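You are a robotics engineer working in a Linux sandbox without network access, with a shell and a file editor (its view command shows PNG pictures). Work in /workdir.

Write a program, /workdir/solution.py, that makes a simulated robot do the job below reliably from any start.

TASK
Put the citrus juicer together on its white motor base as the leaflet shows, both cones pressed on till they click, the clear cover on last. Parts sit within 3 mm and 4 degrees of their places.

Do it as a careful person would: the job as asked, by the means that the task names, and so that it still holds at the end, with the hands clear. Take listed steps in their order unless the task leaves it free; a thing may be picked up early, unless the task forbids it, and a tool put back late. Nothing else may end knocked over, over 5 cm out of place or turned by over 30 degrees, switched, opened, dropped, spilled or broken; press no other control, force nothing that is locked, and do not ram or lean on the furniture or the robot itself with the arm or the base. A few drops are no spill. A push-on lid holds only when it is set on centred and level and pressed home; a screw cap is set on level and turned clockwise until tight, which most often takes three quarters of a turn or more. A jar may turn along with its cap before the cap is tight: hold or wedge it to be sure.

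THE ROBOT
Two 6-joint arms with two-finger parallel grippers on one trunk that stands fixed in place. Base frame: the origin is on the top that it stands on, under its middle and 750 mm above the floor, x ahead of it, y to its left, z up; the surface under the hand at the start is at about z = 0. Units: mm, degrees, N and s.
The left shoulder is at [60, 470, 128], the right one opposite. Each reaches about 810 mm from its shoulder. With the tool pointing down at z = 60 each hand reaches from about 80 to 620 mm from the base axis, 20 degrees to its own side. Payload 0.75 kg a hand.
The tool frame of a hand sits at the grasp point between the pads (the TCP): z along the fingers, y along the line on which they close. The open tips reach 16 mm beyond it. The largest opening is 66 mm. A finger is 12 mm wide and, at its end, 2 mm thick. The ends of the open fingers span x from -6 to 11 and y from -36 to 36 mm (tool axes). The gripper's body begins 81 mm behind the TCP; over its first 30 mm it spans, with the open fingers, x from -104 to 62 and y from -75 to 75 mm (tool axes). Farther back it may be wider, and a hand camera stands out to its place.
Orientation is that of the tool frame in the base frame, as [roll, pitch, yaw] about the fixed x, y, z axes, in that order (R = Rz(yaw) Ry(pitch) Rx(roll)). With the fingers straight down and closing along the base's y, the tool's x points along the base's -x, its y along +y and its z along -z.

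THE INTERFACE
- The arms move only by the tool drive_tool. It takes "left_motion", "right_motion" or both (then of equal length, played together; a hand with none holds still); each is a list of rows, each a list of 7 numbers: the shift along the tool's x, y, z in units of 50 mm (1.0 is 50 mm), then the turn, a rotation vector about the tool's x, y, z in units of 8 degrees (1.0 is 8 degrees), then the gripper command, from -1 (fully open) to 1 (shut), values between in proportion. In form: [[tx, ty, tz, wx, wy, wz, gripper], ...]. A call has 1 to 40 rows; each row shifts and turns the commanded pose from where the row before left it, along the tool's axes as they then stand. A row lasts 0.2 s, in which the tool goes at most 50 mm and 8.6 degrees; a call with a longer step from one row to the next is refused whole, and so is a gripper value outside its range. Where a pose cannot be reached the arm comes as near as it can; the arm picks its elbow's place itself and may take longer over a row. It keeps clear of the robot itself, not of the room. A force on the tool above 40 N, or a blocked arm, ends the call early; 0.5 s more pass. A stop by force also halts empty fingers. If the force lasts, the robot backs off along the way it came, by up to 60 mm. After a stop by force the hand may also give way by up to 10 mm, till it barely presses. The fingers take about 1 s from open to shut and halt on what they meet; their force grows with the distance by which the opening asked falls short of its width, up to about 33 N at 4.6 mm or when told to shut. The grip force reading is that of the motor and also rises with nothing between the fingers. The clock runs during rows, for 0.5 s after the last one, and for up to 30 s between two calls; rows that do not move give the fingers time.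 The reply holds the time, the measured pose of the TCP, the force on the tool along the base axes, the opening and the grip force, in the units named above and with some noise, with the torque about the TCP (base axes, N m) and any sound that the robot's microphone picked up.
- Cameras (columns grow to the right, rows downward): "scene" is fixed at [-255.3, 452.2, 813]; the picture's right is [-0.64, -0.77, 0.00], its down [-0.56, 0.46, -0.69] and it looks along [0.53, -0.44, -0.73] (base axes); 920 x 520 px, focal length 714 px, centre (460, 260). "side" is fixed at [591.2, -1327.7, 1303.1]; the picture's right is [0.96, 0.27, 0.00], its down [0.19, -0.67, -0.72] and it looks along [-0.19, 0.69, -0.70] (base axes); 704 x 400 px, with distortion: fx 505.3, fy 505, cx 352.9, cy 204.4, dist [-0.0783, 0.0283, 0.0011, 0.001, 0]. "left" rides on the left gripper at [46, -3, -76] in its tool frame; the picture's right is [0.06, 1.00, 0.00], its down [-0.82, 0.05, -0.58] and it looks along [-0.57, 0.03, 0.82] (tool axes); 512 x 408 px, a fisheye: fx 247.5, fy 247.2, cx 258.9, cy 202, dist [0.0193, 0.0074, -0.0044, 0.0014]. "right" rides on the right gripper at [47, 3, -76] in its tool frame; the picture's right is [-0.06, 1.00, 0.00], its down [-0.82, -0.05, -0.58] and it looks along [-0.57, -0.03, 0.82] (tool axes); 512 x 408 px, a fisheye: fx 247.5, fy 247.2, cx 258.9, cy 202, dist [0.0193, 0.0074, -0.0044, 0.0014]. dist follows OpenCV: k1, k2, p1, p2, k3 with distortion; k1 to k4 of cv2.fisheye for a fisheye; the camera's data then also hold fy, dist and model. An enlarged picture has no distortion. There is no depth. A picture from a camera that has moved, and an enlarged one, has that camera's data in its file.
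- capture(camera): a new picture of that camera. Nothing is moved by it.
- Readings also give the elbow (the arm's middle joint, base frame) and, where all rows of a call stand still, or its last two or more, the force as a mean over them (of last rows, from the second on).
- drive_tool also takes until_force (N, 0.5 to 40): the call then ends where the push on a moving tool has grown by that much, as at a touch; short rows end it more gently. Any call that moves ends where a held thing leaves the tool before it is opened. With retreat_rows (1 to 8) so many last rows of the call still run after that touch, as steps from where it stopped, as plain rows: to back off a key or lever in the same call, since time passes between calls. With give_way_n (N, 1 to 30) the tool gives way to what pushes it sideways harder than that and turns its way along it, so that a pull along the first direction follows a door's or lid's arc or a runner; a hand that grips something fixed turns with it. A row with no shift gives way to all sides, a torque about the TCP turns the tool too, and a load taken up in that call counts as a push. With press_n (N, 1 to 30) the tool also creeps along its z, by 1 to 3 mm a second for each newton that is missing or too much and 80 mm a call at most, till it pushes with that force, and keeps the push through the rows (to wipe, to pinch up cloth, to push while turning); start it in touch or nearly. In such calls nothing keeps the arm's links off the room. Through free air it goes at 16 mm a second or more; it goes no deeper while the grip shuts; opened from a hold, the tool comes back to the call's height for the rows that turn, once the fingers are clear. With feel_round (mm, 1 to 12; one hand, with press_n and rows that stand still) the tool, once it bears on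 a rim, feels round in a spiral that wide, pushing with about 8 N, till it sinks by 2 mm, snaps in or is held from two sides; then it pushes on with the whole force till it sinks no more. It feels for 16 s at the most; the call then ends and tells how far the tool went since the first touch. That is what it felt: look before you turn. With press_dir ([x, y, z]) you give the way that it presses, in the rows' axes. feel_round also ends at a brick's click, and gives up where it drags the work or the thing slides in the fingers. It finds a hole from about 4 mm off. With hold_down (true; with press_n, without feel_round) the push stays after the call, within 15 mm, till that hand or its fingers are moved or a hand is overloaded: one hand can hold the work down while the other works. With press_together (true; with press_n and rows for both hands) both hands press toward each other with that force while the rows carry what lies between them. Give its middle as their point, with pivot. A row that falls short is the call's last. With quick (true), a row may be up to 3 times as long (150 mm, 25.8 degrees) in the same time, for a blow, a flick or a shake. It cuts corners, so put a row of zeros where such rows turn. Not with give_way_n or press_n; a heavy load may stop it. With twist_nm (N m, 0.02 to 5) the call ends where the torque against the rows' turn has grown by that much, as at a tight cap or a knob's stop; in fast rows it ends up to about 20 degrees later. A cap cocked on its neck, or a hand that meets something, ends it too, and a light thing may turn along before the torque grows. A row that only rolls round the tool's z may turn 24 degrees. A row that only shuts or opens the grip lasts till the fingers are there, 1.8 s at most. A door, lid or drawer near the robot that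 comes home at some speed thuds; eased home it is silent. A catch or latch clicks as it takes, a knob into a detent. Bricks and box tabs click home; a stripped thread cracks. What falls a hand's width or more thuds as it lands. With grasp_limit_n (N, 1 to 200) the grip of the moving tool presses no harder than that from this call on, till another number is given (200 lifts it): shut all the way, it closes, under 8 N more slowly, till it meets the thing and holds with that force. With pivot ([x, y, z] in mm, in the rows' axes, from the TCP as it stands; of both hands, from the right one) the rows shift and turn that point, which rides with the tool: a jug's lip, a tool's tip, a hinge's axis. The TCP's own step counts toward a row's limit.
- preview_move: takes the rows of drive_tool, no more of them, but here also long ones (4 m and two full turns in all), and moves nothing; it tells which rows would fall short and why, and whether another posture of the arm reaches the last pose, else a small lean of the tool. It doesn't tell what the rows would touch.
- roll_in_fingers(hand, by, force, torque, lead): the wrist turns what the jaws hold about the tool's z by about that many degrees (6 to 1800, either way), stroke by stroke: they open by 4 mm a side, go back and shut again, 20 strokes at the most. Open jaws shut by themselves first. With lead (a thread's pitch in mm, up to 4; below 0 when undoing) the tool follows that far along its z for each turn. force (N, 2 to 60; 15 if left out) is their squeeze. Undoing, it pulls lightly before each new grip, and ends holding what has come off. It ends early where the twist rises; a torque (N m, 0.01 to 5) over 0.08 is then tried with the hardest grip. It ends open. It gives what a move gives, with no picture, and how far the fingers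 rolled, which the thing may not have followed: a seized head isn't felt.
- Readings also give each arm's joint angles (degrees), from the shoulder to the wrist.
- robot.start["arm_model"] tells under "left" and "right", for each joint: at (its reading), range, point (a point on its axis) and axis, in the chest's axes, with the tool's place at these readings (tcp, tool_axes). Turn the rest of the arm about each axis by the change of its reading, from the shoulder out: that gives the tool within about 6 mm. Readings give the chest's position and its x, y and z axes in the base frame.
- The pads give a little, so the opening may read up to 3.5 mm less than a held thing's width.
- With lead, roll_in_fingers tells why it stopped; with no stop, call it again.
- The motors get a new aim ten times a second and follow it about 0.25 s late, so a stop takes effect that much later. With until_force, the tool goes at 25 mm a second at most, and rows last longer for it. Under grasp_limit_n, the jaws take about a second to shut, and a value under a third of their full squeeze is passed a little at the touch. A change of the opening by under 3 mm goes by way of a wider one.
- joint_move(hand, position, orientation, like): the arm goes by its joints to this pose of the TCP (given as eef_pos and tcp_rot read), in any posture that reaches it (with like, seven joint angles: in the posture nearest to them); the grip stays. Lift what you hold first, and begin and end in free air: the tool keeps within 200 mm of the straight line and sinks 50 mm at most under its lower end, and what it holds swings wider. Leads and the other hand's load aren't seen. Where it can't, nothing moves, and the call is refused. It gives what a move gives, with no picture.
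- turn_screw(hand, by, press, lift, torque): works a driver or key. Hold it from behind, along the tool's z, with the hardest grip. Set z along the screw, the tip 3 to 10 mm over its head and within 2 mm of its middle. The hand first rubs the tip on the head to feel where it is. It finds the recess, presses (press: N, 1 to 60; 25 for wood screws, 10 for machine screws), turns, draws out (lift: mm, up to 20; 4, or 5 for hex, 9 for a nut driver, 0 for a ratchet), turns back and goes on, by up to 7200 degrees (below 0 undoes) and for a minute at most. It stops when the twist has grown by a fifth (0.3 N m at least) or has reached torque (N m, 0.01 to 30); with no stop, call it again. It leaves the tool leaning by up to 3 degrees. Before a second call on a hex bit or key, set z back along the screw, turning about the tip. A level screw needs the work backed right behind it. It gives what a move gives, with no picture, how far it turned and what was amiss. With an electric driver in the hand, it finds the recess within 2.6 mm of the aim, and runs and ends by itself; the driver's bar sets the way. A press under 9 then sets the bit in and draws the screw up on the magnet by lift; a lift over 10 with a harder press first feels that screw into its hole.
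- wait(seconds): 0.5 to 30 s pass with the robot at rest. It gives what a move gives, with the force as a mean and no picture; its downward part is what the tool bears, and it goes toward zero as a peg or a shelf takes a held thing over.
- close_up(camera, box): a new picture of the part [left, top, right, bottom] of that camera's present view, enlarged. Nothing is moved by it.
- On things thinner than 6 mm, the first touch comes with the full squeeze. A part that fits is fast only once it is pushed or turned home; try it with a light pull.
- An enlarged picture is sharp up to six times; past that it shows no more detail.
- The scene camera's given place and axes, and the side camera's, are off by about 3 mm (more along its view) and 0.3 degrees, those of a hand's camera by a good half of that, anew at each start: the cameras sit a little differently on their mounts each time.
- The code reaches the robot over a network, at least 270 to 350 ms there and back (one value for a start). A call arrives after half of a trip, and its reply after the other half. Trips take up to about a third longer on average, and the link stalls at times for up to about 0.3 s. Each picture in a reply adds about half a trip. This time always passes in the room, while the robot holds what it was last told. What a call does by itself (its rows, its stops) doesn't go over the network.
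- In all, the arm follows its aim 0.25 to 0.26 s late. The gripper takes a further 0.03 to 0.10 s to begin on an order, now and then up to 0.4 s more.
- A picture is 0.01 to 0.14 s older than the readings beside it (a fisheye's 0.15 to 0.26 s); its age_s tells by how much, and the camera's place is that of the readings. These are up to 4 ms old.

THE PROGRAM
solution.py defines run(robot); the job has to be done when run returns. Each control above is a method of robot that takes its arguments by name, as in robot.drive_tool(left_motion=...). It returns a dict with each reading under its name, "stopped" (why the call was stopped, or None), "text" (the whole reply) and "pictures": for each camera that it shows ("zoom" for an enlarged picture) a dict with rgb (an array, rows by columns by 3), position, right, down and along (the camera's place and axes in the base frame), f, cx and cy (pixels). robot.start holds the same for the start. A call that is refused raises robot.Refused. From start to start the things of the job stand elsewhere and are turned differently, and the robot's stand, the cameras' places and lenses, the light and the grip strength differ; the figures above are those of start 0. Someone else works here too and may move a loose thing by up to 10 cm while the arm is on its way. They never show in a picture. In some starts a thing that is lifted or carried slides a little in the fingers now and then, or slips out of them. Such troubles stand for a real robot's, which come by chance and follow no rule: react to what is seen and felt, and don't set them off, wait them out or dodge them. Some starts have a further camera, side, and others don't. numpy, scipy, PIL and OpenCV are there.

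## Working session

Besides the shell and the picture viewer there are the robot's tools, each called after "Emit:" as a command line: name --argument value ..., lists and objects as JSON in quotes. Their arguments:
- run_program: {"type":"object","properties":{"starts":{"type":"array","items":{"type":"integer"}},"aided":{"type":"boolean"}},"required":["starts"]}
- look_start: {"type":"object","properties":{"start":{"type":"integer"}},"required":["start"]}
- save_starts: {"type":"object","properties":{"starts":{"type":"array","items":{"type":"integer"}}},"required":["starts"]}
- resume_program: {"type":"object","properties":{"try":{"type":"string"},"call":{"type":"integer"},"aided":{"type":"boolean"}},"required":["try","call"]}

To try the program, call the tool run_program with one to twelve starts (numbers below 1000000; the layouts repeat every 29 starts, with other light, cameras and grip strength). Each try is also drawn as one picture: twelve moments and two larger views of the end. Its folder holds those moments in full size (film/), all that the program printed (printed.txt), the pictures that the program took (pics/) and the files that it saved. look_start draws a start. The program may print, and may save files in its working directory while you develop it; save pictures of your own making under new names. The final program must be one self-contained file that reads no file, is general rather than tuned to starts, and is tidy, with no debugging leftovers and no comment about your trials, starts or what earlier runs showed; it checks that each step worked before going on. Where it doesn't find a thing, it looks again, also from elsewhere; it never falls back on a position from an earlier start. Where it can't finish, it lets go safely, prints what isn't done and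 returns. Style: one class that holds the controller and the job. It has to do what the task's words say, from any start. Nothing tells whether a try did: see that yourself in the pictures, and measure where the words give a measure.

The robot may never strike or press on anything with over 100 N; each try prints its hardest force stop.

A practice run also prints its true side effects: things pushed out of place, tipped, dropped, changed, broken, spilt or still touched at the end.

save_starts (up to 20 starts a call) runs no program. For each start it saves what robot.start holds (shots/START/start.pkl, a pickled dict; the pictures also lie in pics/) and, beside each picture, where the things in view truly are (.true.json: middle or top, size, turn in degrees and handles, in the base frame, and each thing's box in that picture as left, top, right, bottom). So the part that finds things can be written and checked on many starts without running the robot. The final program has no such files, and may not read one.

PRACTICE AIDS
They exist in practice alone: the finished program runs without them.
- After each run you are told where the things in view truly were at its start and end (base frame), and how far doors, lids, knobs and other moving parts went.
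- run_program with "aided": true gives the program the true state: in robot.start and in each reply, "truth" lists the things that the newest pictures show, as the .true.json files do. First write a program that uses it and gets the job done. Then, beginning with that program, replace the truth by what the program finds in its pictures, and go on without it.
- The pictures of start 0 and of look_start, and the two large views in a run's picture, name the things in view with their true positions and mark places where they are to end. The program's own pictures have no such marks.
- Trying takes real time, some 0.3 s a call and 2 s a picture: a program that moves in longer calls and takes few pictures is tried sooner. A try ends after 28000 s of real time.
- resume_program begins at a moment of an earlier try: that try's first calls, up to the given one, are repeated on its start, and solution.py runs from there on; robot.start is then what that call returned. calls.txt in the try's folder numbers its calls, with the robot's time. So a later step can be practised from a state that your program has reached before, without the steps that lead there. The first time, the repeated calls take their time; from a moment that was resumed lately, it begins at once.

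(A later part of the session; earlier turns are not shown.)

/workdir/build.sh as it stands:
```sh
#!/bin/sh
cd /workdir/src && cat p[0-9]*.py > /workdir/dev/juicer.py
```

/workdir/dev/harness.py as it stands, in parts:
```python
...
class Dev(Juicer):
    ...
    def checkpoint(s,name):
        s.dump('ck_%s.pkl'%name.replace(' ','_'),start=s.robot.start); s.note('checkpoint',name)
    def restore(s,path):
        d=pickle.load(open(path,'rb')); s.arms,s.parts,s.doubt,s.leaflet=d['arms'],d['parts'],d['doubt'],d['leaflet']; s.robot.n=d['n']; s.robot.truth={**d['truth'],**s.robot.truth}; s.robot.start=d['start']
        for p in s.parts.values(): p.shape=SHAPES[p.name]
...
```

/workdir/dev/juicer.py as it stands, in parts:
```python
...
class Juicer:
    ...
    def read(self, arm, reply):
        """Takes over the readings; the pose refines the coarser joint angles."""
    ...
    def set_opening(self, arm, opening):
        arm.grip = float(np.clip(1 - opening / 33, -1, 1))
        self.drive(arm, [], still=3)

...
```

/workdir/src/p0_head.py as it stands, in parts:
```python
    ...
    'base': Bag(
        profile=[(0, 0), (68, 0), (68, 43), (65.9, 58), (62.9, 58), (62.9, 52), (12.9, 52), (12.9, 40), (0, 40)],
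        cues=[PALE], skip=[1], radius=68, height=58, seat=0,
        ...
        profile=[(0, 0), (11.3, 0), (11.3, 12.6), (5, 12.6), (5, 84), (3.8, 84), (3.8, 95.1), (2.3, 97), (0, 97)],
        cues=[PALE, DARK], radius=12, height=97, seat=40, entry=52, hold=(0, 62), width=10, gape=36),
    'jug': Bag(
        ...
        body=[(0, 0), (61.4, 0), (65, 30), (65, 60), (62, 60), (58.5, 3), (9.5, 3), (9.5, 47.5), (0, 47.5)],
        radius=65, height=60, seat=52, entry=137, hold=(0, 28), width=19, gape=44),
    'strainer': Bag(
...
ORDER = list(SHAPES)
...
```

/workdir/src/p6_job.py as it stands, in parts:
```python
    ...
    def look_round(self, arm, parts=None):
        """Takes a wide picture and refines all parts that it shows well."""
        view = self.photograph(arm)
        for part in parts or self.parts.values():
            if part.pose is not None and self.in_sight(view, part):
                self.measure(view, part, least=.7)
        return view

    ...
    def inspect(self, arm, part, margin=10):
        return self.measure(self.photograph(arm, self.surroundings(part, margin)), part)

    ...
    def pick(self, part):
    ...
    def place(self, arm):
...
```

```bash
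cd /workdir; cat src/p3_vision.py
```

```text
    # ---------------------------------------------------------------- pictures

    @staticmethod
    def view(picture):
        axes = Rotation.from_matrix(np.array([picture['right'], picture['down'], picture['along']]).T).as_matrix()
        image = cv2.GaussianBlur(picture['rgb'].astype(np.float32), (0, 0), .8)
        dark = ((image.max(axis=2) < 40) & (np.ptp(image, axis=2) < 14)).astype(np.uint8)
        blind = cv2.dilate(cv2.morphologyEx(dark, cv2.MORPH_OPEN, np.ones((7, 7))), np.ones((7, 7)))
        return Bag(pose=frame(picture['position'], axes), image=image, blind=blind, arm=None,
                   focal=np.array([picture['f'], picture.get('fy', picture['f'])]),
                   centre=np.array([picture['cx'], picture['cy']]),
                   fisheye=np.r_[picture['dist'][::-1], 1] if picture.get('model') == 'fisheye' else None)

    @staticmethod
    def project(view, points):
        local = apply(invert(view.pose), points)
        radius = norm(local[..., :2], axis=-1) + 1e-9
        if view.fisheye is None:
            scale = 1 / np.maximum(local[..., 2], 1e-3)
        else:
            angle = np.arctan2(radius, local[..., 2])
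            scale = angle * np.polyval(view.fisheye, np.minimum(angle, 1.5) ** 2) / radius
        return local[..., :2] * scale[..., None] * view.focal + view.centre

    @staticmethod
    def rays(view, pixels):
        flat = (pixels - view.centre) / view.focal
        radius = norm(flat, axis=-1, keepdims=True) + 1e-9
        angle = np.arctan(radius)
        for _ in range(0 if view.fisheye is None else 6):
            angle = radius / np.polyval(view.fisheye, np.minimum(angle, 1.5) ** 2)
        return np.concatenate([np.sin(angle) * flat / radius, np.cos(angle)], axis=-1) @ view.pose[:3, :3].T

    @staticmethod
    def sample(image, pixels, outside=0):
        spots = np.clip(pixels - .5, -9, 9999).astype(np.float32).reshape(len(pixels), -1, 2)
        values = cv2.remap(image, spots, None, cv2.INTER_LINEAR, borderValue=(outside,) * 3)
        return values.reshape(pixels.shape[:-1] + image.shape[2:])

    def photograph(self, arm, points=None):
        """A picture of the hand's camera, enlarged round the given points, with the camera's true pose."""
        lens = self.view(self.robot.start['pictures'][arm.name])
        lens.pose = self.tool(arm) @ arm.mount
        size = np.array(lens.image.shape[1::-1])
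        low, high = np.zeros(2), size
        if points is not None:
            pixels = np.clip(self.project(lens, points), 0, size)
            low, high = pixels.min(axis=0), pixels.max(axis=0)
        if max(high - low) > 280:
            view = self.view(self.robot.capture(camera=arm.name)['pictures'][arm.name])
        else:
            half = max(*(high - low) / 2, 45)
            middle = np.clip((low + high) / 2, half, size - half)
            box = np.r_[middle - half, middle + half].tolist()
            view = self.view(self.robot.close_up(camera=arm.name, box=box)['pictures']['zoom'])
        view.arm, view.q = arm, self.backward(arm, view.pose @ invert(arm.given_mount))
        self.forget_posture(arm, view.q)
        self.correct(view)
        for side in (-1, 1):
            hull = apply(self.tool(arm, view.q), (FINGER_HULL + (0, arm.opening / 2, 0)) * (1, side, 1))
            hull = np.concatenate([np.linspace(a, b, 8) for a, b in itertools.combinations(hull, 2)])
            corners = cv2.convexHull(np.clip(self.project(view, hull), -3000, 3000).astype(np.int32))
            cv2.fillConvexPoly(view.blind, corners, 1)
            cv2.polylines(view.blind, [corners], True, 1, 5)
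        return view

    def correct(self, view):
        if view.arm:
            view.pose = self.tool(view.arm, view.q) @ view.arm.mount

    # ---------------------------------------------------------------- outlines

    def blocks(self, profile, points, directions):
        """Which rays from these points run into a body of revolution."""
        key = tuple(profile)
        if key not in self.solids:
            solid = np.zeros((480, 300), np.uint8)
            cv2.fillPoly(solid, [np.round((np.array(profile) + (0, 10)) * 64).astype(np.int32)], 1, shift=4)
            self.solids[key] = cv2.erode(solid, np.ones((3, 3)), borderType=cv2.BORDER_REPLICATE)
        radius, top = np.max(profile, axis=0)
        offset = points - UP * top / 2
        nearest = -dot(offset, directions)
        half = np.sqrt(np.maximum(nearest ** 2 - dot(offset, offset) + radius ** 2 + top ** 2 / 4, 0))
        near = np.flatnonzero((half > 0) & (nearest + half > .6))
        lengths = np.linspace(np.maximum(nearest - half, .6)[near], (nearest + half)[near], 140, axis=1)
        probes = points[near, None] + directions[near, None] * lengths[..., None]
        columns = np.minimum(np.hypot(probes[..., 0], probes[..., 1]) * 4 + .5, 299).astype(int)
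        rows = np.clip((probes[..., 2] + 10) * 4 + .5, 0, 479).astype(int)
        blocked = np.zeros(len(points), bool)
        blocked[near] = self.solids[key][rows, columns].any(axis=1)
        return blocked

    @staticmethod
    def revolve(radial, angles):
        radial = np.broadcast_to(radial, (len(angles), 2))
        return np.c_[radial[:, 0] * np.cos(angles), radial[:, 0] * np.sin(angles), radial[:, 1]]

    @staticmethod
    def edge(points, tangents, towards, cues, eye):
        """Rows of point, tangent, normal across the line of sight on the side of towards, and two cues."""
        normals = unit(np.cross(tangents, points - eye))
        normals *= np.sign(dot(normals, towards))[:, None]
        return np.c_[points, np.broadcast_to(tangents, points.shape), normals,
                     np.tile(np.r_[cues[0], cues[-1]], (len(points), 1))]

    def circle(self, radius, height, gap):
        angles = np.linspace(0, 2 * np.pi, max(24, int(2 * np.pi * radius / gap)), endpoint=False)
        return angles, self.revolve((radius, height), angles), self.revolve((1, 0), angles + np.pi / 2)

    def line(self, start, end, towards, cues, eye, gap):
        count = max(1, int(norm(end - start) / gap))
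        points = start + (end - start) * (np.arange(count)[:, None] + .5) / count
        return self.edge(points, unit(end - start), towards, cues, eye)

    def silhouette(self, profile, skip, cues, eye, gap):
        corners = np.array(profile, float)
        sides = np.roll(corners, -1, axis=0) - corners
        normals = unit(sides[:, ::-1] * (1, -1))
        edges = []
        for i, (radius, height) in enumerate(corners):
            before, after = normals[i - 1], normals[i]
            if radius > 0 and i not in skip and before[0] * after[1] > before[1] * after[0]:
                angles, points, tangents = self.circle(radius, height, gap)
                rim = dot(self.revolve(before, angles), eye - points) * dot(self.revolve(after, angles), eye - points)
                edges.append(self.edge(points, tangents, -self.revolve(before + after, angles), cues, eye)[rim < 0])
            cosine = after @ (radius, height - eye[2]) / (after[0] * norm(eye[:2]) + 1e-9)
            if radius > 0 and after[0] > .05 and abs(cosine) < 1:
                for angle in np.arctan2(eye[1], eye[0]) + np.array([[-1], [1]]) * np.arccos(cosine):
                    start, end, outward = (self.revolve(v, angle)[0] for v in (corners[i], corners[i] + sides[i], after))
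                    edges.append(self.line(start, end, -outward, cues, eye, gap))
        edges = np.concatenate(edges)
        beside, sight = edges[:, :3] - .4 * edges[:, 6:9], unit(edges[:, :3] - eye)
        return edges[~self.blocks(profile, beside, sight) & ~self.blocks(profile, beside, -sight)]

    def bar_silhouette(self, pose, low, high, cues, eye, gap):
        """The silhouette of a box with these corners in the given frame."""
        middle, half = (np.array(high) + low) / 2, (np.array(high) - low) / 2
        seen_from, edges = apply(invert(pose), eye) - middle, []
        for along, a, b in ((0, 1, 2), (1, 2, 0), (2, 0, 1)):
            for sign_a, sign_b in itertools.product((-1, 1), repeat=2):
                if (sign_a * seen_from[a] > half[a]) != (sign_b * seen_from[b] > half[b]):
                    outward = np.eye(3)[a] * sign_a + np.eye(3)[b] * sign_b
                    start, end = apply(pose, [middle + half * (outward + s * np.eye(3)[along]) for s in (-1, 1)])
                    edges.append(self.line(start, end, -pose[:3, :3] @ outward, cues, eye, gap))
        return np.concatenate(edges)

    def outline(self, shape, eye, gap):
        """The edges that a part shows from this eye, in the part's frame."""
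        edges = [self.silhouette(shape.profile, getattr(shape, 'skip', ()), shape.cues, eye, gap)]
        if hasattr(shape, 'knob'):
            edges.append(self.silhouette(shape.knob, (), [GREEN], eye, gap / 2))
        if hasattr(shape, 'blades'):
            root, end, half, top = shape.blades
            for angle in (0, 120 * DEG, 240 * DEG):
                blade = self.bar_silhouette(frame(rotation=turn(angle * UP)), (root, -half, 0), (end, half, top),
                                            shape.cues, eye, gap)
                sight = unit(blade[:, :3] - eye)
                free = ~self.blocks(shape.profile, blade[:, :3], sight) & ~self.blocks(shape.profile, blade[:, :3], -sight)
                edges.append(blade[free & (norm(blade[:, :2], axis=1) > root + 1)])
        for radius, height, direction, cue in getattr(shape, 'rings', ()):
            angles, points, tangents = self.circle(radius, height, gap)
            towards = self.revolve(direction, angles)
            ring = self.edge(points, tangents, towards, [cue], eye)
            shown = dot(ring[:, 6:9], towards) > .15
            if not hasattr(shape, 'clear'):
                shown &= ~self.blocks(shape.profile, points, unit(eye - points))
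            edges.append(ring[shown])
        return np.concatenate(edges)

    def part_edges(self, view, part, pose, gap_pixels=5):
        """The part's edges that no other part hides."""
        eye = view.pose[:3, 3]
        gap = max(norm(eye - pose[:3, 3]) / view.focal[0] * gap_pixels, .8)
        edges = self.outline(part.shape, apply(invert(pose), eye), gap)
        points = apply(pose, edges[:, :3] + .3 * edges[:, 6:9])
        shown = np.ones(len(edges), bool)
        for other in self.parts.values():
            if other is not part and self.whereabouts(other) is not None and not hasattr(other.shape, 'clear'):
                into = invert(self.whereabouts(other))
                local = apply(into, points)
                shown &= ~self.blocks(other.shape.profile, local, unit(apply(into, eye) - local))
        return edges[shown]

    def whereabouts(self, part):
        for arm in self.arms:
            if arm.held is part:
                return self.tool(arm) @ arm.grasp
        return part.pose

    # ---------------------------------------------------------------- fitting

    def find_edges(self, view, pose, edges, reach):
        """Seeks each edge along its normal. Gives the pixels, which were found, which are in view, and pixels a mm."""
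        points = apply(pose, edges[:, :3])
        pixels = self.project(view, points)
        along = unit(self.project(view, apply(pose, edges[:, :3] + .05 * edges[:, 3:6])) - pixels)
        across = along[:, ::-1] * (-1, 1)
        scale = dot(self.project(view, apply(pose, edges[:, :3] + .05 * edges[:, 6:9])) - pixels, across) / .05
        across *= np.sign(scale)[:, None]
        steps, each = np.arange(-reach - 2, reach + 2.1, .5), np.arange(len(edges))
        probes = pixels[:, None] + steps[:, None] * across[:, None]
        colours = sum(self.sample(view.image, probes + shift * along[:, None]) for shift in (-1.5, 0, 1.5)) / 3
        blind = self.sample(view.blind, probes, outside=1) > 0
        blind |= np.any((probes < 3) | (probes > np.array(view.blind.shape[::-1]) - 3), axis=-1)
        cues = np.einsum('nsc,nkc->nks', np.log(colours + 10), edges[:, 9:].reshape(-1, 2, 3))
        rise = np.gradient(cues, .5, axis=2).max(axis=1) * ~blind
        peaks = (rise >= np.roll(rise, 1, 1)) & (rise >= np.roll(rise, -1, 1)) & (np.abs(steps) <= reach)
        merit = peaks * np.sqrt(np.maximum(rise, 0)) * np.exp(-.5 * (steps / (.8 * reach)) ** 2)
        best = merit.argmax(axis=1)
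        in_view = ~blind[:, len(steps) // 2] & (apply(invert(view.pose), points)[:, 2] > 5)
        found = in_view & (merit[each, best] > 0) & (rise[each, best] > .012)
        best = np.clip(best, 4, len(steps) - 5)
        slope = np.gradient(dot(colours, (colours[each, best + 4] - colours[each, best - 4])[:, None]), axis=1)
        best += slope[each[:, None], best[:, None] + np.arange(-2, 3)].argmax(axis=1) - 2
        before, at, after = (slope[each, best + i] for i in (-1, 0, 1))
        offsets = steps[best] + .5 * np.clip(.5 * (before - after) / np.minimum(before - 2 * at + after, -1e-6), -1, 1)
        return pixels + offsets[:, None] * across, found, in_view, np.abs(scale) + 1e-6

    def fit(self, view, edges_at, expected, doubt, start=None, reaches=(10, 6, 4, 3)):
        """The pose at which a model's edges lie best on the picture's, given an expected pose and its variances."""
        pose = expected if start is None else start
        prior = np.linalg.inv(doubt)
        result = Bag(pose=pose, share=0, count=0, seen=0)
        for reach in reaches:
            edges = edges_at(pose)
            if len(edges) < 8:
                return result
            pixels, found, in_view, scale = self.find_edges(view, pose, edges, reach)
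            sight, tolerance = self.rays(view, pixels), max(reach / 3, .7)
            for _ in range(6):
                levers, tangents, normals = (edges[:, i:i + 3] @ pose[:3, :3].T for i in (0, 3, 6))
                planes = unit(np.cross(sight, tangents))
                planes *= (np.sign(dot(planes, normals)) * scale)[:, None]
                errors = dot(planes, levers + pose[:3, 3] - view.pose[:3, 3])
                slopes = np.c_[planes, np.cross(levers, planes)]
                weights = found / (1 + (errors / tolerance) ** 2) ** 2 / (8 * tolerance ** 2)
                information = slopes.T @ (slopes * weights[:, None])
                pull = slopes.T @ (weights * errors) + prior @ between(expected, pose)
                pose = moved(pose, -np.linalg.solve(information + prior, pull))
        good = found & (np.abs(errors) < 1.3)
        return Bag(pose=pose, information=information, evidence=(information + prior) @ between(expected, pose),
                   share=good.sum() / max(in_view.sum(), 1), count=good.sum(), seen=in_view.mean(),
                   edges=edges, good=good, in_view=in_view)

    def contrast(self, view, edges, poses, blur):
        """For many poses of the same edges, how well the picture changes across them."""
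        image = np.log(cv2.GaussianBlur(view.image, (0, 0), 1.2) + 10)
        sides = []
        for sign in (1, -1):
            points = np.einsum('pij,nj->pni', poses[:, :3, :3], edges[:, :3] + sign * blur * edges[:, 6:9])
            pixels = self.project(view, points + poses[:, None, :3, 3])
            sides.append((self.sample(image, pixels), self.sample(view.blind, pixels, outside=1)))
        change = np.einsum('pnc,nkc->pnk', sides[0][0] - sides[1][0], edges[:, 9:].reshape(-1, 2, 3)).max(axis=2)
        return np.mean(np.clip(change, -.25, .25) * (sides[0][1] + sides[1][1] == 0), axis=1) / .25

    def fit_part(self, view, part, expected, doubt):
        """Fits a part, from the expected pose and from the best of many others within the doubt."""
        def edges_at(pose):
            return self.part_edges(view, part, pose)

        results = [self.fit(view, edges_at, expected, doubt)]
        pixel = norm(expected[:3, 3] - view.pose[:3, 3]) / view.focal[0]
        width = np.sqrt(np.diag(doubt)[:3].max()) + part.shape.radius * np.sqrt(doubt[3, 3])
        edges = self.part_edges(view, part, expected, gap_pixels=10)
        if (results[0].share < .8 or width > 8 * pixel) and len(edges) >= 8:
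            steps = np.random.default_rng(0).normal(size=(1500, 6)) @ np.linalg.cholesky(doubt).T * 1.3
            poses = np.tile(expected, (len(steps), 1, 1))
            poses[:, :3, 3] += steps[:, :3]
            poses[:, :3, :3] = Rotation.from_rotvec(steps[:, 3:]).as_matrix() @ expected[:3, :3]
            merit = self.contrast(view, edges, poses, np.clip(width / 4, 2 * pixel, 3 + pixel))
            for i in np.argsort(-merit)[:2]:
                results.append(self.fit(view, edges_at, expected, doubt, poses[i], (16, 10, 6, 4, 3)))
        return max(results, key=lambda result: result.share * min(1, result.count / 40))

    # ---------------------------------------------------------------- calibration

    def expect(self, part, pose, doubt):
        """Replaces what was known of a part's pose."""
        part.pose = pose
        self.doubt[part.slot, :] = self.doubt[:, part.slot] = 0
        self.doubt[part.slot, part.slot] = doubt

    def forget_posture(self, arm, q):
        """The part of the reading error that is bound to the posture fades as the arm moves on."""
        kept = np.exp(-.01 - norm(q - arm.last_look) / (60 * DEG))
        slot = slice(arm.slot + 6, arm.slot + 12)
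        arm.posture, arm.last_look = arm.posture * kept, q
        self.doubt[slot, :] *= kept
        self.doubt[:, slot] *= kept
        self.doubt[slot, slot] += np.diag(POSTURE_ERROR ** 2) * (1 - kept ** 2)

    def sensitivity(self, view, origin, part=None):
        """How the apparent pose of a part, or else of the fingers, follows each of the filter's unknowns."""
        arm, axes = view.arm, view.pose[:3, :3]
        slopes = np.zeros((6, len(self.doubt)))
        slopes[:3, arm.slot + 12:arm.slot + 15] = slopes[3:, arm.slot + 15:arm.slot + 18] = -axes
        slopes[:3, arm.slot + 15:arm.slot + 18] = -np.cross(axes.T, origin - view.pose[:3, 3]).T
        if part:
            slopes[:, arm.slot:arm.slot + 12] = np.tile(-self.jacobian(arm, view.q + arm.steady, origin), 2)
            slopes[:, part.slot] = np.eye(6)
        return slopes

    def learn(self, view, slopes, result, noise):
        """The filter's update with one fit."""
        gain = self.doubt @ slopes.T @ np.linalg.inv(
            np.eye(6) + result.information @ (slopes @ self.doubt @ slopes.T + noise))
        step = gain @ result.evidence
        self.doubt -= gain @ result.information @ slopes @ self.doubt
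        self.doubt = (self.doubt + self.doubt.T) / 2
        for arm in self.arms:
            steady, posture, mount = step[arm.slot:arm.slot + 18].reshape(3, 6)
            arm.steady, arm.posture = arm.steady + steady, arm.posture + posture
            arm.mount = arm.mount @ frame(mount[:3], turn(mount[3:]))
        for part in self.parts.values():
            if part.pose is not None:
                part.pose = moved(part.pose, step[part.slot])
        self.correct(view)

    def calibrate_mount(self, arm):
        """Finds where the camera sits on the hand from the outline of the open fingers."""
        corners = [(FINGER_EDGE + (0, arm.opening / 2, 0)) * (1, side, 1) for side in (-1, 1)]
        view = self.photograph(arm, apply(self.tool(arm), np.concatenate(corners)))
        view.blind[:] = 0
        tool, eye = self.tool(arm, view.q), arm.mount[:3, 3]
        edges = np.concatenate([self.line(a, b, finger.mean(axis=0) - (a + b) / 2, [DARK], eye, .6)
                                for finger in corners for a, b in zip(finger, finger[1:])])
        slopes, noise = self.sensitivity(view, tool[:3, 3]), spread(.1, .25, .03, .03)
        result = self.fit(view, lambda pose: edges, tool, slopes @ self.doubt @ slopes.T + noise,
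                          reaches=(24, 16, 10, 6, 4, 3))
        if result.share > .6:
            self.learn(view, slopes, result, noise)
        return result.share > .6

    def measure(self, view, part, least=.55):
        """Refines a standing part's pose, and with it the calibration, if the picture shows it where it is expected."""
        slopes, noise = self.sensitivity(view, part.pose[:3, 3], part), spread(.2, .3, .35, .5)
        doubt = slopes @ self.doubt @ slopes.T + noise
        result = self.fit_part(view, part, part.pose, 4 * doubt)
        shift = between(part.pose, result.pose)
        result.surprise = np.sqrt(shift @ np.linalg.solve(doubt, shift))
        result.accepted = result.share > least and result.count >= 25 and result.surprise < 7
        if result.accepted:
            self.learn(view, slopes, result, noise)
        return result

    def surroundings(self, part, margin):
        """Points round a part, to aim a picture at."""
        shape, angles = part.shape, np.arange(12) * 30 * DEG
        rings = [self.revolve((shape.radius + margin, height), angles) for height in (-margin, shape.height + margin)]
        return apply(self.whereabouts(part), np.concatenate(rings))
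```

```bash
cd /workdir; cat src/p4_plan.py src/p6_job.py src/p9_tail.py; cat dev/harness.py; cat solution.py
```

```text
    # ---------------------------------------------------------------- planning

    @staticmethod
    def hand_points(opening):
        """Points all over the hand, and how much room each should have."""
        fingers = [(x, side * (opening / 2 + y), z) for side in (-1, 1)
                   for z, xs, ys in ((16, (-1, 9), (0, 2)), (8, (-4, 10), (1, 5)), (0, (-7, 12), (2, 9)),
                                     (-15, (-12, 15), (3, 16)), (-30, (-18, 18), (5, 24)), (-45, (-24, 20), (6, 32)),
                                     (-60, (-28, 22), (8, 42))) for x in xs for y in ys]
        body = [(x, y, z) for z in (-81, -111, -150) for x, half in ((62, 25), (35, 75), (0, 75), (-35, 75), (-70, 45),
                                                                      (-104, 30)) for y in np.linspace(-half, half, 5)]
        body += [(x, y, -70) for x in (35, 60) for y in (-18, 18)] + [(-115, y, -130) for y in (-30, 30)]
        points = np.array(fingers + body, float)
        return points, np.interp(points[:, 2], (-70, 0, 16), (9, 2, .5))

    def distance_to(self, shape, points):
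        """Distance from points in a part's frame to the part."""
        key = id(shape)
        if key not in self.fields:
            free = np.ones((600, 400), np.uint8)
            bodies = [getattr(shape, 'body', shape.profile), getattr(shape, 'knob', shape.profile[:1])]
            if hasattr(shape, 'blades'):
                bodies.append([(0, 0), (shape.blades[1], 0), shape.blades[1::2], (0, shape.blades[3])])
            for body in bodies:
                cv2.fillPoly(free, [np.round((np.array(body) + (0, 100)) * 2).astype(np.int32)], 0)
            self.fields[key] = cv2.distanceTransform(free, cv2.DIST_L2, 5) / 2
        columns = np.minimum(2 * np.hypot(points[:, 0], points[:, 1]) + .5, 399).astype(int)
        return self.fields[key][np.clip(2 * (points[:, 2] + 100) + .5, 0, 599).astype(int), columns]

    def room(self, arm, points, ignore=None):
        """Distance from each point to the nearest thing: table, mast, arms, leaflet and standing parts."""
        gaps = [points[:, 2], norm(points[:, :2], axis=1) - 55]
        for other in self.arms:
            across = norm(points[:, :2] - other.shoulder[:2], axis=1)
            gaps += [np.maximum(across - 62, points[:, 2] - 170), np.maximum(across - 110, points[:, 2] - 12)]
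            if other is not arm:
                gaps.append(norm(points - apply(self.tool(other), (0, 0, -110)), axis=1) - 150)
        if self.leaflet is not None:
            x, y, z = apply(invert(self.leaflet), points).T
            gaps.append(np.maximum.reduce([np.abs(x) - 213, .5 * z - .866 * y - 5, y - 196, z - 268]))
        for part in self.parts.values():
            if part is not ignore and part.pose is not None:
                local = apply(invert(part.pose), points)
                gaps.append(self.distance_to(part.shape, local))
                if part.name == 'jug':
                    gaps.append(norm(np.maximum(np.abs(local - (-76, 0, 35)) - (14, 8, 25), 0), axis=1))
        return np.min(gaps, axis=0)

    def posture_cost(self, arm, poses, opening, ignore):
        """How awkward and how cramped these tool poses are; infinite where one of them is not possible."""
        joints = [self.joints_for(arm, pose) for pose in poses]
        freedom = min(self.freedom(arm, q) for q in joints)
        if freedom < 0:
            return np.inf
        points, wanted = self.hand_points(opening)
        spare = self.room(arm, np.concatenate([apply(pose, points) for pose in poses]), ignore)
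        spare = spare / np.tile(wanted, len(poses))
        if spare.min() < .8:
            return np.inf
        return (3 * max(0, 1 - freedom / (18 * DEG)) ** 2 + 4 * max(0, 1 - spare.min() / 3) ** 2
                + (joints[0][3] / (60 * DEG)) ** 2 + (joints[0][5] / (130 * DEG)) ** 2)

    @staticmethod
    def grasp_for(part, lean, side):
        """The tool pose in the part's frame, heading along its x."""
        radius, height = part.shape.hold
        tip = (radius, 0, height) if part.name == 'sweep' else (0, side * radius, height)
        return hand_pose(np.array(tip, float), 0, lean)

    def seat_of(self, part):
        """Where the part belongs: on the spindle if that stands in the base, else on the base's axis."""
        on_spindle = part.name != 'cover' and self.parts['spindle'].seated and part.name != 'spindle'
        below = self.parts['spindle' if on_spindle else 'strainer' if part.name == 'cover' else 'base']
        return frame((*apply(below.pose, UP * below.shape.height)[:2], part.shape.seat))

    def placings(self, arm, part, in_hand):
        """The ways of setting the held part on its seat, as (cost, pose of the part), the best first."""
        shape, options = part.shape, []
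        for yaw in np.arange(24) * 15 * DEG:
            pose = self.seat_of(part) @ frame(rotation=turn(yaw * UP))
            poses = [raised(pose @ invert(in_hand), lift) for lift in (0, shape.entry - shape.seat + 12)]
            options.append((self.posture_cost(arm, poses, shape.width + 8, part), pose))
        return sorted(options, key=lambda option: option[0])

    def plan(self, part):
        """Chooses the arm and the grasp that suit both the place where the part stands and its seat."""
        shape, best = part.shape, Bag(cost=np.inf)
        yaws = np.arange(0, 360, 120 if part.name == 'sweep' else 15) * DEG
        for arm, lean, side in itertools.product(self.arms, np.array([-20, -10, 0, 10, 17, 24, 30, 36]) * DEG,
                                                 (-1, 1) if part.name == 'strainer' else (1,)):
            grasp = self.grasp_for(part, lean, side)
            base_cost = ((lean - 5 * DEG) / (25 * DEG)) ** 2 + self.placings(arm, part, invert(grasp))[0][0]
            for yaw in yaws if base_cost < best.cost else ():
                turned = frame(rotation=turn(yaw * UP)) @ grasp
                poses = [raised(part.pose @ turned, lift) for lift in (0, 25, shape.height - shape.hold[1] + 30)]
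                cost = base_cost + self.posture_cost(arm, poses, shape.gape, part)
                if cost < best.cost:
                    best = Bag(cost=cost, arm=arm, grasp=turned, lean=lean)
        if best.cost == np.inf:
            raise self.Trouble(f'no hand can bring the {part.name} to its place')
        return best

    def home(self, arm):
        """A high pose beside the work."""
        inward = -np.sign(arm.shoulder[1])
        return hand_pose(arm.shoulder * (1, 1, 0) + (250, 40 * inward, 270), 10 * DEG * inward, 0)

    def go_to(self, arm, goal, still=0):
        """Takes the hand, and what it holds, to a pose by the shortest of some routes that keeps clear of things."""
        points, wanted = self.hand_points(arm.opening)
        if arm.held:
            load = apply(invert(self.tool(arm)), self.surroundings(arm.held, 0))
            points, wanted = np.r_[points, load, [arm.grasp[:3, 3]]], np.r_[wanted, np.full(len(load) + 1, 5)]
        start, routes = self.tool(arm), []
        for lift, drop, by_home in itertools.product((0, 50, 100, 160, 220), (0, 30, 70, 130), (0, 1)):
            poses = [raised(start, lift)] * (lift > 0) + [self.home(arm)] * by_home + [raised(goal, drop)] * (drop > 0)
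            stations = [self.joints_for(arm, pose) for pose in poses + [goal]]
            if min(self.freedom(arm, q) for q in stations) > -4 * DEG:
                routes.append((lift + drop + 400 * by_home, stations))
        best = (-np.inf, None)
        for _, stations in sorted(routes, key=lambda route: route[0]):
            path = np.concatenate([np.linspace(a, b, 3 + int(norm(b - a) / (5 * DEG)))[1:]
                                   for a, b in zip([arm.q] + stations, stations)])
            tools = [self.tool(arm, q) for q in path]
            gaps = self.room(arm, np.concatenate([apply(tool, points) for tool in tools]), arm.held)
            away = [min(norm((tool - end)[:2, 3]) for end in (start, goal)) for tool in tools]
            spare = np.min(gaps.reshape(len(tools), -1) - wanted - np.minimum(.3 * np.array(away), 20)[:, None])
            best = max(best, (spare, stations), key=lambda route: route[0])
            if spare > 0:
                break
        if best[0] < -12:
            raise self.Trouble(f'the {arm.name} arm finds no free way')
        self.swing(arm, best[1], 110 if arm.held else 180, still)

    # ---------------------------------------------------------------- the job

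    def look_round(self, arm, parts=None):
        """Takes a wide picture and refines all parts that it shows well."""
        view = self.photograph(arm)
        for part in parts or self.parts.values():
            if part.pose is not None and self.in_sight(view, part):
                self.measure(view, part, least=.7)
        return view

    def in_sight(self, view, part):
        middle = apply(part.pose, [UP * part.shape.height / 2])
        return (self.sample(view.blind, self.project(view, middle)[None], outside=1)[0, 0] == 0
                and unit(middle[0] - view.pose[:3, 3]) @ view.pose[:3, 2] > .5)

    def inspect(self, arm, part, margin=10):
        return self.measure(self.photograph(arm, self.surroundings(part, margin)), part)

    def gauge_grasp(self, arm, shift, tilt):
        """Measures how the held part lies in the fingers."""
        part = arm.held
        view = self.photograph(arm, self.surroundings(part, 10))
        tool = self.tool(arm, view.q)
        expected = tool @ arm.grasp
        lever = np.eye(6)
        lever[:3, 3:] = np.cross(np.eye(3), expected[:3, 3] - apply(tool, FINGERTIP)).T
        result = self.fit_part(view, part, expected, lever @ spread(shift, shift, tilt, tilt) @ lever.T)
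        if result.share > .5 and result.count >= 25:
            arm.grasp = invert(tool) @ result.pose
            return True
        return False

    def pick(self, part):
        shape, plan = part.shape, self.plan(part)
        arm = plan.arm
        for other in self.arms:
            if other is not arm:
                self.park(other)
        self.set_opening(arm, 66)
        self.go_to(arm, raised(part.pose @ plan.grasp, shape.height - shape.hold[1] + 25), still=2)
        if not self.inspect(arm, part).accepted:
            raise self.Trouble(f'the {part.name} is not where it stood')
        self.set_opening(arm, shape.gape)
        goal = part.pose @ plan.grasp
        self.glide(arm, raised(goal, shape.height - shape.hold[1] + 3))
        self.settle(arm, raised(goal, shape.height - shape.hold[1] + 3), across=1, height=4)
        if self.lower(arm, goal, stride=8) > 2:
            raise self.Trouble(f'the fingers meet something on the way to the {part.name}')
        self.settle(arm, goal)
        self.set_opening(arm, 0)
        arm.held, arm.grasp, part.pose = part, invert(self.tool(arm)) @ part.pose, None
        if not shape.width - 5 < arm.opening < shape.width + 3:
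            raise self.Trouble(f'the fingers missed the {part.name}')
        self.glide(arm, raised(self.tool(arm), 30), speed=40, still=2)
        if not self.gauge_grasp(arm, 2, 4):
            raise self.Trouble(f'the {part.name} is not seen in the fingers')
        return arm

    def place(self, arm):
        part, shape = arm.held, arm.held.shape
        yaw = frame(rotation=self.placings(arm, part, arm.grasp)[0][1][:3, :3])

        def goal(lift=0.):
            return raised(self.seat_of(part) @ yaw @ invert(arm.grasp), lift)

        clear = shape.entry - shape.seat
        self.go_to(arm, goal(clear + 14), still=2)
        self.gauge_grasp(arm, 1.5, 3)
        self.look_round(arm, [other for other in self.parts.values() if other.seated])
        point = arm.grasp[:3, 3]
        self.lower(arm, goal(clear + 4), point)
        self.settle(arm, goal(clear + 4), point, across=.5, height=2)
        left = self.lower(arm, goal(), point, stride=4, across=.7)
        self.note('left', left)
        self.release(arm)
        self.glide(arm, raised(self.tool(arm), shape.height - shape.hold[1] + 12 + max(0, 137 - shape.seat - shape.height)), still=2)

    def release(self, arm):
        part = arm.held
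        pose = self.whereabouts(part)
        self.set_opening(arm, part.shape.width + 10)
        arm.held = None
        level = turn(np.cross(pose[:3, 2], UP)) @ pose[:3, :3]
        self.expect(part, frame((*pose[:2, 3], part.shape.seat), level), spread(1.5, 1, 1, 5))

    def park(self, arm):
        if norm(self.miss(arm, self.home(arm), FINGERTIP)[:3]) > 30:
            self.go_to(arm, self.home(arm))

    def note(self, *words):
        pass


def run(robot):
    Juicer(robot).run()
import sys,pickle,time,copy,json,traceback; sys.path.insert(0,'/workdir/dev')
import numpy as np, cv2
from PIL import Image
import juicer
from juicer import *
np.set_printoptions(precision=1,suppress=True,linewidth=200)
NAMES={'base':'juicer motor base','spindle':'drive spindle','jug':'juicer jug','strainer':'pulp strainer','sweep':'pulp sweep','small cone':'small juicing cone','large cone':'large juicing cone','cover':'juicer cover','leaflet':'leaflet'}
SHORT={v:k for k,v in NAMES.items()}
def truepose(t):
    k=SHORT[t['name']]; p=np.array(t['centre'],float); p[2]=t['foot_top_z'][0]; a=np.radians(t['yaw']); u=np.array([np.cos(a),np.sin(a),0]); w=np.array([-u[1],u[0],0])
    if k=='jug': p+=u*8.5
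    if k=='sweep': p-=u*12
    if k=='leaflet': p-=w*96
    return frame(p,turn([0,0,a]))
class Spy:
    def __init__(s,robot): s.robot=robot; s.start=robot.start; s.Refused=robot.Refused; s.n=0; s.truth={}; s.clock=0; s.take(robot.start)
    def take(s,r):
        s.clock=r.get('clock',s.clock)
        for t in r.get('truth',None) or []:
            if t['name'] in SHORT: s.truth[SHORT[t['name']]]=t
    def __getattr__(s,name):
        if name.startswith('__'): raise AttributeError(name)
        def f(**k):
            s.n+=1; r=getattr(s.robot,name)(**k); s.take(r)
            extra=[l for l in r['text'].split('\n') if l and not l.startswith(('left','right','chest','clock','truth'))]
            if name not in('capture','close_up') and (extra or r['stopped']): print('   !!',s.n,name,r['stopped'],extra)
            return r
        return f
class Dev(Juicer):
    verbose=1; keep=True
    def __init__(s,robot):
        super().__init__(Spy(robot)); s.k=0
    def note(s,*w): print('[%d %.0fs]'%(s.robot.n,s.robot.clock),*[round(x,2) if isinstance(x,float) else x for x in w])
    def photograph(s,arm,points=None):
        v=super().photograph(arm,points); v.n=s.robot.n; v.drawn=None
        if s.keep: s.dump('v%03d.pkl'%v.n,view=Bag(**{**vars(v),'image':None,'arm':arm.name,'rgb':v.rgb}))
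        return v
    def view(s,p):
        v=Juicer.view(p); v.rgb=p['rgb']; return v
    def dump(s,name,**more):
        pickle.dump(dict(arms=s.arms,parts=s.parts,doubt=s.doubt,leaflet=s.leaflet,n=s.robot.n,truth=s.robot.truth,**more),open(name,'wb'))
    def checkpoint(s,name):
        s.dump('ck_%s.pkl'%name.replace(' ','_'),start=s.robot.start); s.note('checkpoint',name)
    def restore(s,path):
        d=pickle.load(open(path,'rb')); s.arms,s.parts,s.doubt,s.leaflet=d['arms'],d['parts'],d['doubt'],d['leaflet']; s.robot.n=d['n']; s.robot.truth={**d['truth'],**s.robot.truth}; s.robot.start=d['start']
        for p in s.parts.values(): p.shape=SHAPES[p.name]
    def overlay(s,v,r):
        if not hasattr(r,'edges') or not hasattr(v,'n'): return
        if v.drawn is None:
            v.drawn=cv2.resize(v.rgb,None,fx=1.5,fy=1.5,interpolation=cv2.INTER_CUBIC)
        u=s.project(v,apply(r.pose,r.edges[:,:3]))
        for a,g,iv in zip(u,r.good,r.in_view):
            if iv: cv2.circle(v.drawn,(int(a[0]*1.5),int(a[1]*1.5)),1,(0,255,255) if g else (255,0,0),-1)
        Image.fromarray(v.drawn).save('o%03d.jpg'%v.n,quality=88)
    def fit_part(s,v,part,e,d,**k):
        r=super().fit_part(v,part,e,d,**k); s.overlay(v,r); s.last=r; return r
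    def err(s,name,pose):
        t=s.robot.truth.get(name)
        if not t: return ''
        return 'err %s tilt %.1f/%s'%(pose[:3,3]-truepose(t)[:3,3],np.degrees(np.arccos(min(1,pose[2,2]))),t['tilt'])
    def measure(s,v,part,*a,**k):
        old=part.pose; r=super().measure(v,part,*a,**k)
        if s.verbose: s.note(' ',v.arm.name[0],'measure',part.name,'share %.2f n %d surp %.1f'%(r.share,r.count,r.surprise),'OK' if r.accepted else 'NO','shift',between(old,r.pose)*np.r_[1,1,1,[1/DEG]*3],s.err(part.name,part.pose))
        return r
    def gauge_grasp(s,arm,*a,**k):
        old=arm.grasp; ok=super().gauge_grasp(arm,*a,**k); r=s.last
        s.note('  gauge',arm.held.name,ok,'share %.2f n %d'%(r.share,r.count),'change(tool)',between(old,arm.grasp)*np.r_[1,1,1,[1/DEG]*3],'opening',arm.opening,s.err(arm.held.name,s.whereabouts(arm.held)))
        return ok
    def nudge(s,arm,goal,point,*a,**k):
        q=arm.q; b=s.miss(arm,goal,point); super().nudge(arm,goal,point,*a,**k)
        if s.verbose>1: s.note('    nudge',b[:3],'->',s.miss(arm,goal,point)*np.r_[1,1,1,[1/DEG]*3],'way',arm.way,'bias',(arm.bias/DEG*10).round().astype(int),'F',arm.force)
    def plan(s,part,*a,**k):
        t=time.time(); p=super().plan(part,*a,**k); s.note('plan',part.name,p.arm.name,'lean %.0f cost %.1f'%(p.lean/DEG,p.cost),'q',s.joints_for(p.arm,part.pose@p.grasp)/DEG,'%.1fs'%(time.time()-t)); return p
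    def aided_start(s):
        for arm in s.arms: s.anchor(arm)
        for arm in s.arms:
            sg=np.sign(arm.shoulder[1])
            s.swing(arm,[s.joints_for(arm,hand_pose(np.array([230,sg*250,270.]),0,-10*DEG))],still=2)
            s.note('mount',s.calibrate_mount(arm),between(arm.given_mount,arm.mount)[:3])
        for arm in s.arms:
            sg=np.sign(arm.shoulder[1])
            for p,hd,l in(((230,250,270),0,-10),((300,170,270),-40,10)):
                s.swing(arm,[s.joints_for(arm,hand_pose(np.array(p,float)*(1,sg,1),sg*hd*DEG,l*DEG))],still=2)
                v=s.photograph(arm)
                for n,t in s.robot.truth.items():
                    if n=='leaflet': s.leaflet=truepose(t)
                    elif s.parts[n].pose is None: s.expect(s.parts[n],truepose(t),spread(5,.2,.05,3))
                for n in('base','strainer','jug','cover','large cone','small cone','spindle','sweep'):
                    if s.parts[n].pose is not None and s.in_sight(v,s.parts[n]): s.measure(v,s.parts[n],least=.7)
            s.note(arm.name,'steady',arm.steady/DEG); s.park(arm)
        s.parts['base'].seated=True
import sys; sys.path.insert(0,'/workdir/dev')
from harness import *
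def run(robot):
    s=Dev(robot); s.aided_start(); s.verbose=2
    for n in ORDER[1:3]:
        s.checkpoint(n); part=s.parts[n]
        arm=s.pick(part); s.place(arm); s.set_opening(arm,66); s.look_round(arm); s.inspect(arm,part); part.seated=True
    s.checkpoint('end')
```

```bash
cd /workdir; ls; ls runs; ls pics | head -50; cat shots/0/*scene.true.json 2>/dev/null | head -120; ls shots/0 shots/0/pics
```

```text
build.sh
dev
pics
runs
shots
solution.py
src
start0
003_start27
004_start0
005_start0
005_start18
006_start18
007_start12
007_start17
007_start5
008_start18
008_start21
008_start5
009_start18
010_start18
010_start5
010_start7
011_start5
012_start5
013_start1
013_start2
013_start3
013_start4
014_start0
b.png
g_base.png
g_cover.png
g_jug.png
g_large.png
g_small.png
g_spindle.png
g_strainer.png
g_sweep.png
m.png
scenes_0.png
scenes_12.png
scenes_18.png
scenes_24.png
scenes_6.png
shots/0:
pics
start.pkl

shots/0/pics:
000_left.json
000_left.png
000_left.true.json
000_right.json
000_right.png
000_right.true.json
000_scene.json
000_scene.png
000_scene.true.json
000_side.json
000_side.png
000_side.true.json
```

View /workdir/start0/pics/000_scene.png

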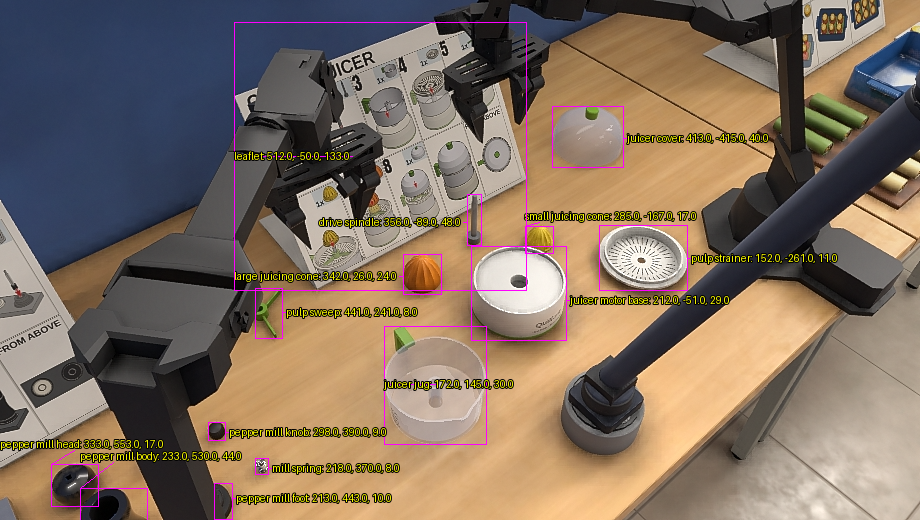

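```bash
cd /workdir; python - <<'E'
import re
p='src/p0_head.py'; s=open(p).read()
s=s.replace("(12.9, 52), (12.9, 40), (0, 40)]","(12.9, 52), (12.9, 38), (0, 38)]")
s=s.replace("height=97, seat=40, entry=52","height=97, seat=38, entry=52")
s=s.replace("entry=137","entry=135")
open(p,'w').write(s)
p='src/p4_plan.py'; s=open(p).read()
s=s.replace("np.abs(local - (-76, 0, 35)) - (14, 8, 25)","np.abs(local - (-80, 0, 35)) - (17, 8, 25)")
open(p,'w').write(s)
p='dev/harness.py'; s=open(p).read()
s=s.replace("p+=u*8.5","p+=u*16").replace("p-=u*12","p-=u*10")
open(p,'w').write(s)
E
sed -i 's/max(0, 137 - shape.seat/max(0, 135 - shape.seat/' src/p6_job.py
./build.sh
cat > solution.py <<'E'
import sys; sys.path.insert(0,'/workdir/dev')
from harness import *
def run(robot):
    s=Dev(robot); s.restore('/workdir/runs/014_start0/ck_end.pkl'); s.verbose=2
    for n in ORDER[3:5]:
        s.checkpoint(n); part=s.parts[n]
        arm=s.pick(part); s.checkpoint(n+' held'); s.place(arm); s.set_opening(arm,66); s.look_round(arm); s.inspect(arm,part); part.seated=True
    s.checkpoint('end')
E
tail -5 runs/014_start0/calls.txt; ls runs/014_start0 | head -30; cat shots/0/pics/000_scene.true.json | head -60
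```

```text
122 192.2 s drive_tool
123 194.6 s drive_tool
124 196.4 s drive_tool
125 196.7 s capture
126 199.5 s capture
calls.txt
ck_end.pkl
ck_jug.pkl
ck_spindle.pkl
film
film.png
o008.jpg
o010.jpg
o013.jpg
o015.jpg
o019.jpg
o034.jpg
o036.jpg
o037.jpg
o055.jpg
o056.jpg
o059.jpg
o071.jpg
o073.jpg
o074.jpg
o125.jpg
o126.jpg
pics
printed.txt
solution.py
v004.pkl
v006.pkl
v008.pkl
v010.pkl
v013.pkl
{"time_s": 0.0, "things": [{"name": "juicer motor base", "centre": [212.0, -51.0, 29.0], "size": [136.0, 136.0, 58.0], "yaw": -91.0, "tilt": 0, "foot_top_z": [0.0, 58.0], "box": [471, 246, 566, 340]}, {"name": "drive spindle", "centre": [356.0, -89.0, 48.0], "size": [23.0, 23.0, 97.0], "yaw": 125.0, "tilt": 0, "foot_top_z": [0.0, 97.0], "box": [467, 194, 481, 245]}, {"name": "juicer jug", "centre": [172.0, 145.0, 30.0], "size": [161.0, 129.0, 60.0], "yaw": 172.0, "tilt": 0, "foot_top_z": [0.0, 60.0], "box": [384, 326, 486, 444]}, {"name": "pulp strainer", "centre": [152.0, -261.0, 11.0], "size": [135.0, 135.0, 22.0], "yaw": 89.0, "tilt": 0, "foot_top_z": [0.0, 22.0], "box": [599, 225, 687, 290]}, {"name": "pulp sweep", "centre": [441.0, 241.0, 8.0], "size": [78.0, 90.0, 15.0], "yaw": -65.0, "tilt": 0, "foot_top_z": [0.0, 15.0], "box": [255, 288, 282, 338]}, {"name": "juicer cover", "centre": [413.0, -415.0, 40.0], "size": [130.0, 130.0, 80.0], "yaw": 104.0, "tilt": 0, "foot_top_z": [0.0, 80.0], "box": [552, 106, 623, 167]}, {"name": "small juicing cone", "centre": [285.0, -167.0, 17.0], "size": [46.0, 44.0, 34.0], "yaw": -94.0, "tilt": 0, "foot_top_z": [0.0, 34.0], "box": [525, 226, 553, 253]}, {"name": "large juicing cone", "centre": [342.0, 26.0, 24.0], "size": [58.0, 58.0, 48.0], "yaw": 93.0, "tilt": 0, "foot_top_z": [0.0, 48.0], "box": [403, 254, 441, 294]}, {"name": "leaflet",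 "centre": [512.0, -50.0, 133.0], "size": [420.0, 193.0, 265.0], "yaw": -92.0, "tilt": 0, "foot_top_z": [0.0, 265.0], "box": [234, 22, 526, 290]}, {"name": "pepper mill knob", "centre": [298.0, 390.0, 9.0], "size": [20.0, 20.0, 17.0], "yaw": 90.0, "tilt": 0, "foot_top_z": [0.0, 17.0], "box": [208, 422, 225, 440]}, {"name": "mill spring", "centre": [218.0, 370.0, 8.0], "size": [13.0, 13.0, 16.0], "yaw": 90.0, "tilt": 0, "foot_top_z": [0.0, 16.0], "box": [255, 458, 268, 474]}, {"name": "pepper mill foot", "centre": [213.0, 443.0, 10.0], "size": [52.0, 52.0, 19.0], "yaw": 90.0, "tilt": 0, "foot_top_z": [0.0, 19.0], "box": [214, 483, 232, 519]}, {"name": "pepper grinder ring", "centre": [313.0, 465.0, 7.0], "size": [37.0, 37.0, 14.0], "yaw": 90.0, "tilt": 0, "foot_top_z": [0.0, 14.0]}, {"name": "pepper mill body", "centre": [233.0, 530.0, 44.0], "size": [52.0, 52.0, 88.0], "yaw": 90.0, "tilt": 0, "foot_top_z": [0.0, 88.0], "box": [80, 488, 147, 520]}, {"name": "pepper mill head", "centre": [333.0, 553.0, 17.0], "size": [48.0, 48.0, 34.0], "yaw": -90.0, "tilt": 0, "foot_top_z": [0.0, 34.0], "box": [51, 464, 98, 506]}]}
```

Emit:
resume_program --try "014_start0" --call 126 --aided true

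```text
start 0: the program crashed; ended at 196 s after 0 calls; force stops 0; side effects: none; picture: runs/015_start0/film.png
truly, at the start (base frame, mm): juicer motor base middle [212.0, -51.0, 29.0], turned -91.0 degrees; drive spindle middle [356.0, -89.0, 48.0], turned 125.0 degrees; juicer jug middle [172.0, 145.0, 30.0], turned 172.0 degrees; pulp strainer middle [152.0, -261.0, 11.0], turned 89.0 degrees; pulp sweep middle [441.0, 241.0, 8.0], turned -65.0 degrees; juicer cover middle [413.0, -415.0, 40.0], turned 104.0 degrees; small juicing cone middle [285.0, -167.0, 17.0], turned -94.0 degrees; large juicing cone middle [342.0, 26.0, 24.0], turned 93.0 degrees; leaflet middle [512.0, -50.0, 133.0], turned -92.0 degrees; pepper mill knob middle [298.0, 390.0, 9.0], turned 90.0 degrees; mill spring middle [218.0, 370.0, 8.0], turned 90.0 degrees; pepper mill foot middle [213.0, 443.0, 10.0], turned 90.0 degrees; pepper grinder ring middle [313.0, 465.0, 7.0], turned 90.0 degrees; pepper mill body middle [233.0, 530.0, 44.0], turned 90.0 degrees; pepper mill head middle [333.0, 553.0, 17.0], turned -90.0 degrees
truly, at the end (base frame, mm): juicer motor base middle [212.0, -51.0, 29.0], turned -91.0 degrees; drive spindle middle [216.0, -51.0, 87.0], turned 148.0 degrees; juicer jug middle [161.0, -49.0, 88.0], turned 136.0 degrees; pulp strainer middle [152.0, -261.0, 11.0], turned 89.0 degrees; pulp sweep middle [441.0, 241.0, 8.0], turned -65.0 degrees; juicer cover middle [413.0, -415.0, 40.0], turned 104.0 degrees; small juicing cone middle [285.0, -167.0, 17.0], turned -94.0 degrees; large juicing cone middle [342.0, 26.0, 24.0], turned 93.0 degrees; pepper mill body middle [233.0, 530.0, 44.0], turned 90.0 degrees; pepper grinder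 ring middle [313.0, 465.0, 7.0], turned 90.0 degrees; pepper mill knob middle [298.0, 390.0, 9.0], turned 90.0 degrees; pepper mill head middle [333.0, 553.0, 17.0], turned -90.0 degrees; pepper mill foot middle [213.0, 443.0, 10.0], turned 90.0 degrees; mill spring middle [218.0, 370.0, 8.0], turned 90.0 degrees; leaflet middle [512.0, -50.0, 133.0], turned -92.0 degrees; pepper grinder shaft middle [348.0, 645.0, 69.0], turned -90.0 degrees
Traceback (most recent call last):
  File "solution.py", line 4, in run
    s=Dev(robot); s.restore('/workdir/runs/014_start0/ck_end.pkl'); s.verbose=2
  File "/workdir/dev/harness.py", line 32, in __init__
    super().__init__(Spy(robot)); s.k=0
    ~~~~~~~~~~~~~~~~^^^^^^^^^^^^
  File "/workdir/dev/juicer.py", line 139, in __init__
    self.arms = [self.describe_arm(name, 18 * i) for i, name in enumerate(('left', 'right'))]
                 ~~~~~~~~~~~~~~~~~^^^^^^^^^^^^^^
  File "/workdir/dev/juicer.py", line 162, in describe_arm
    arm.given_mount = invert(self.forward(arm, arm.q)[0]) @ self.view(start['pictures'][name]).pose
                                                                      ~~~~~~~~~~~~~~~~~^^^^^^
KeyError: 'left'
```

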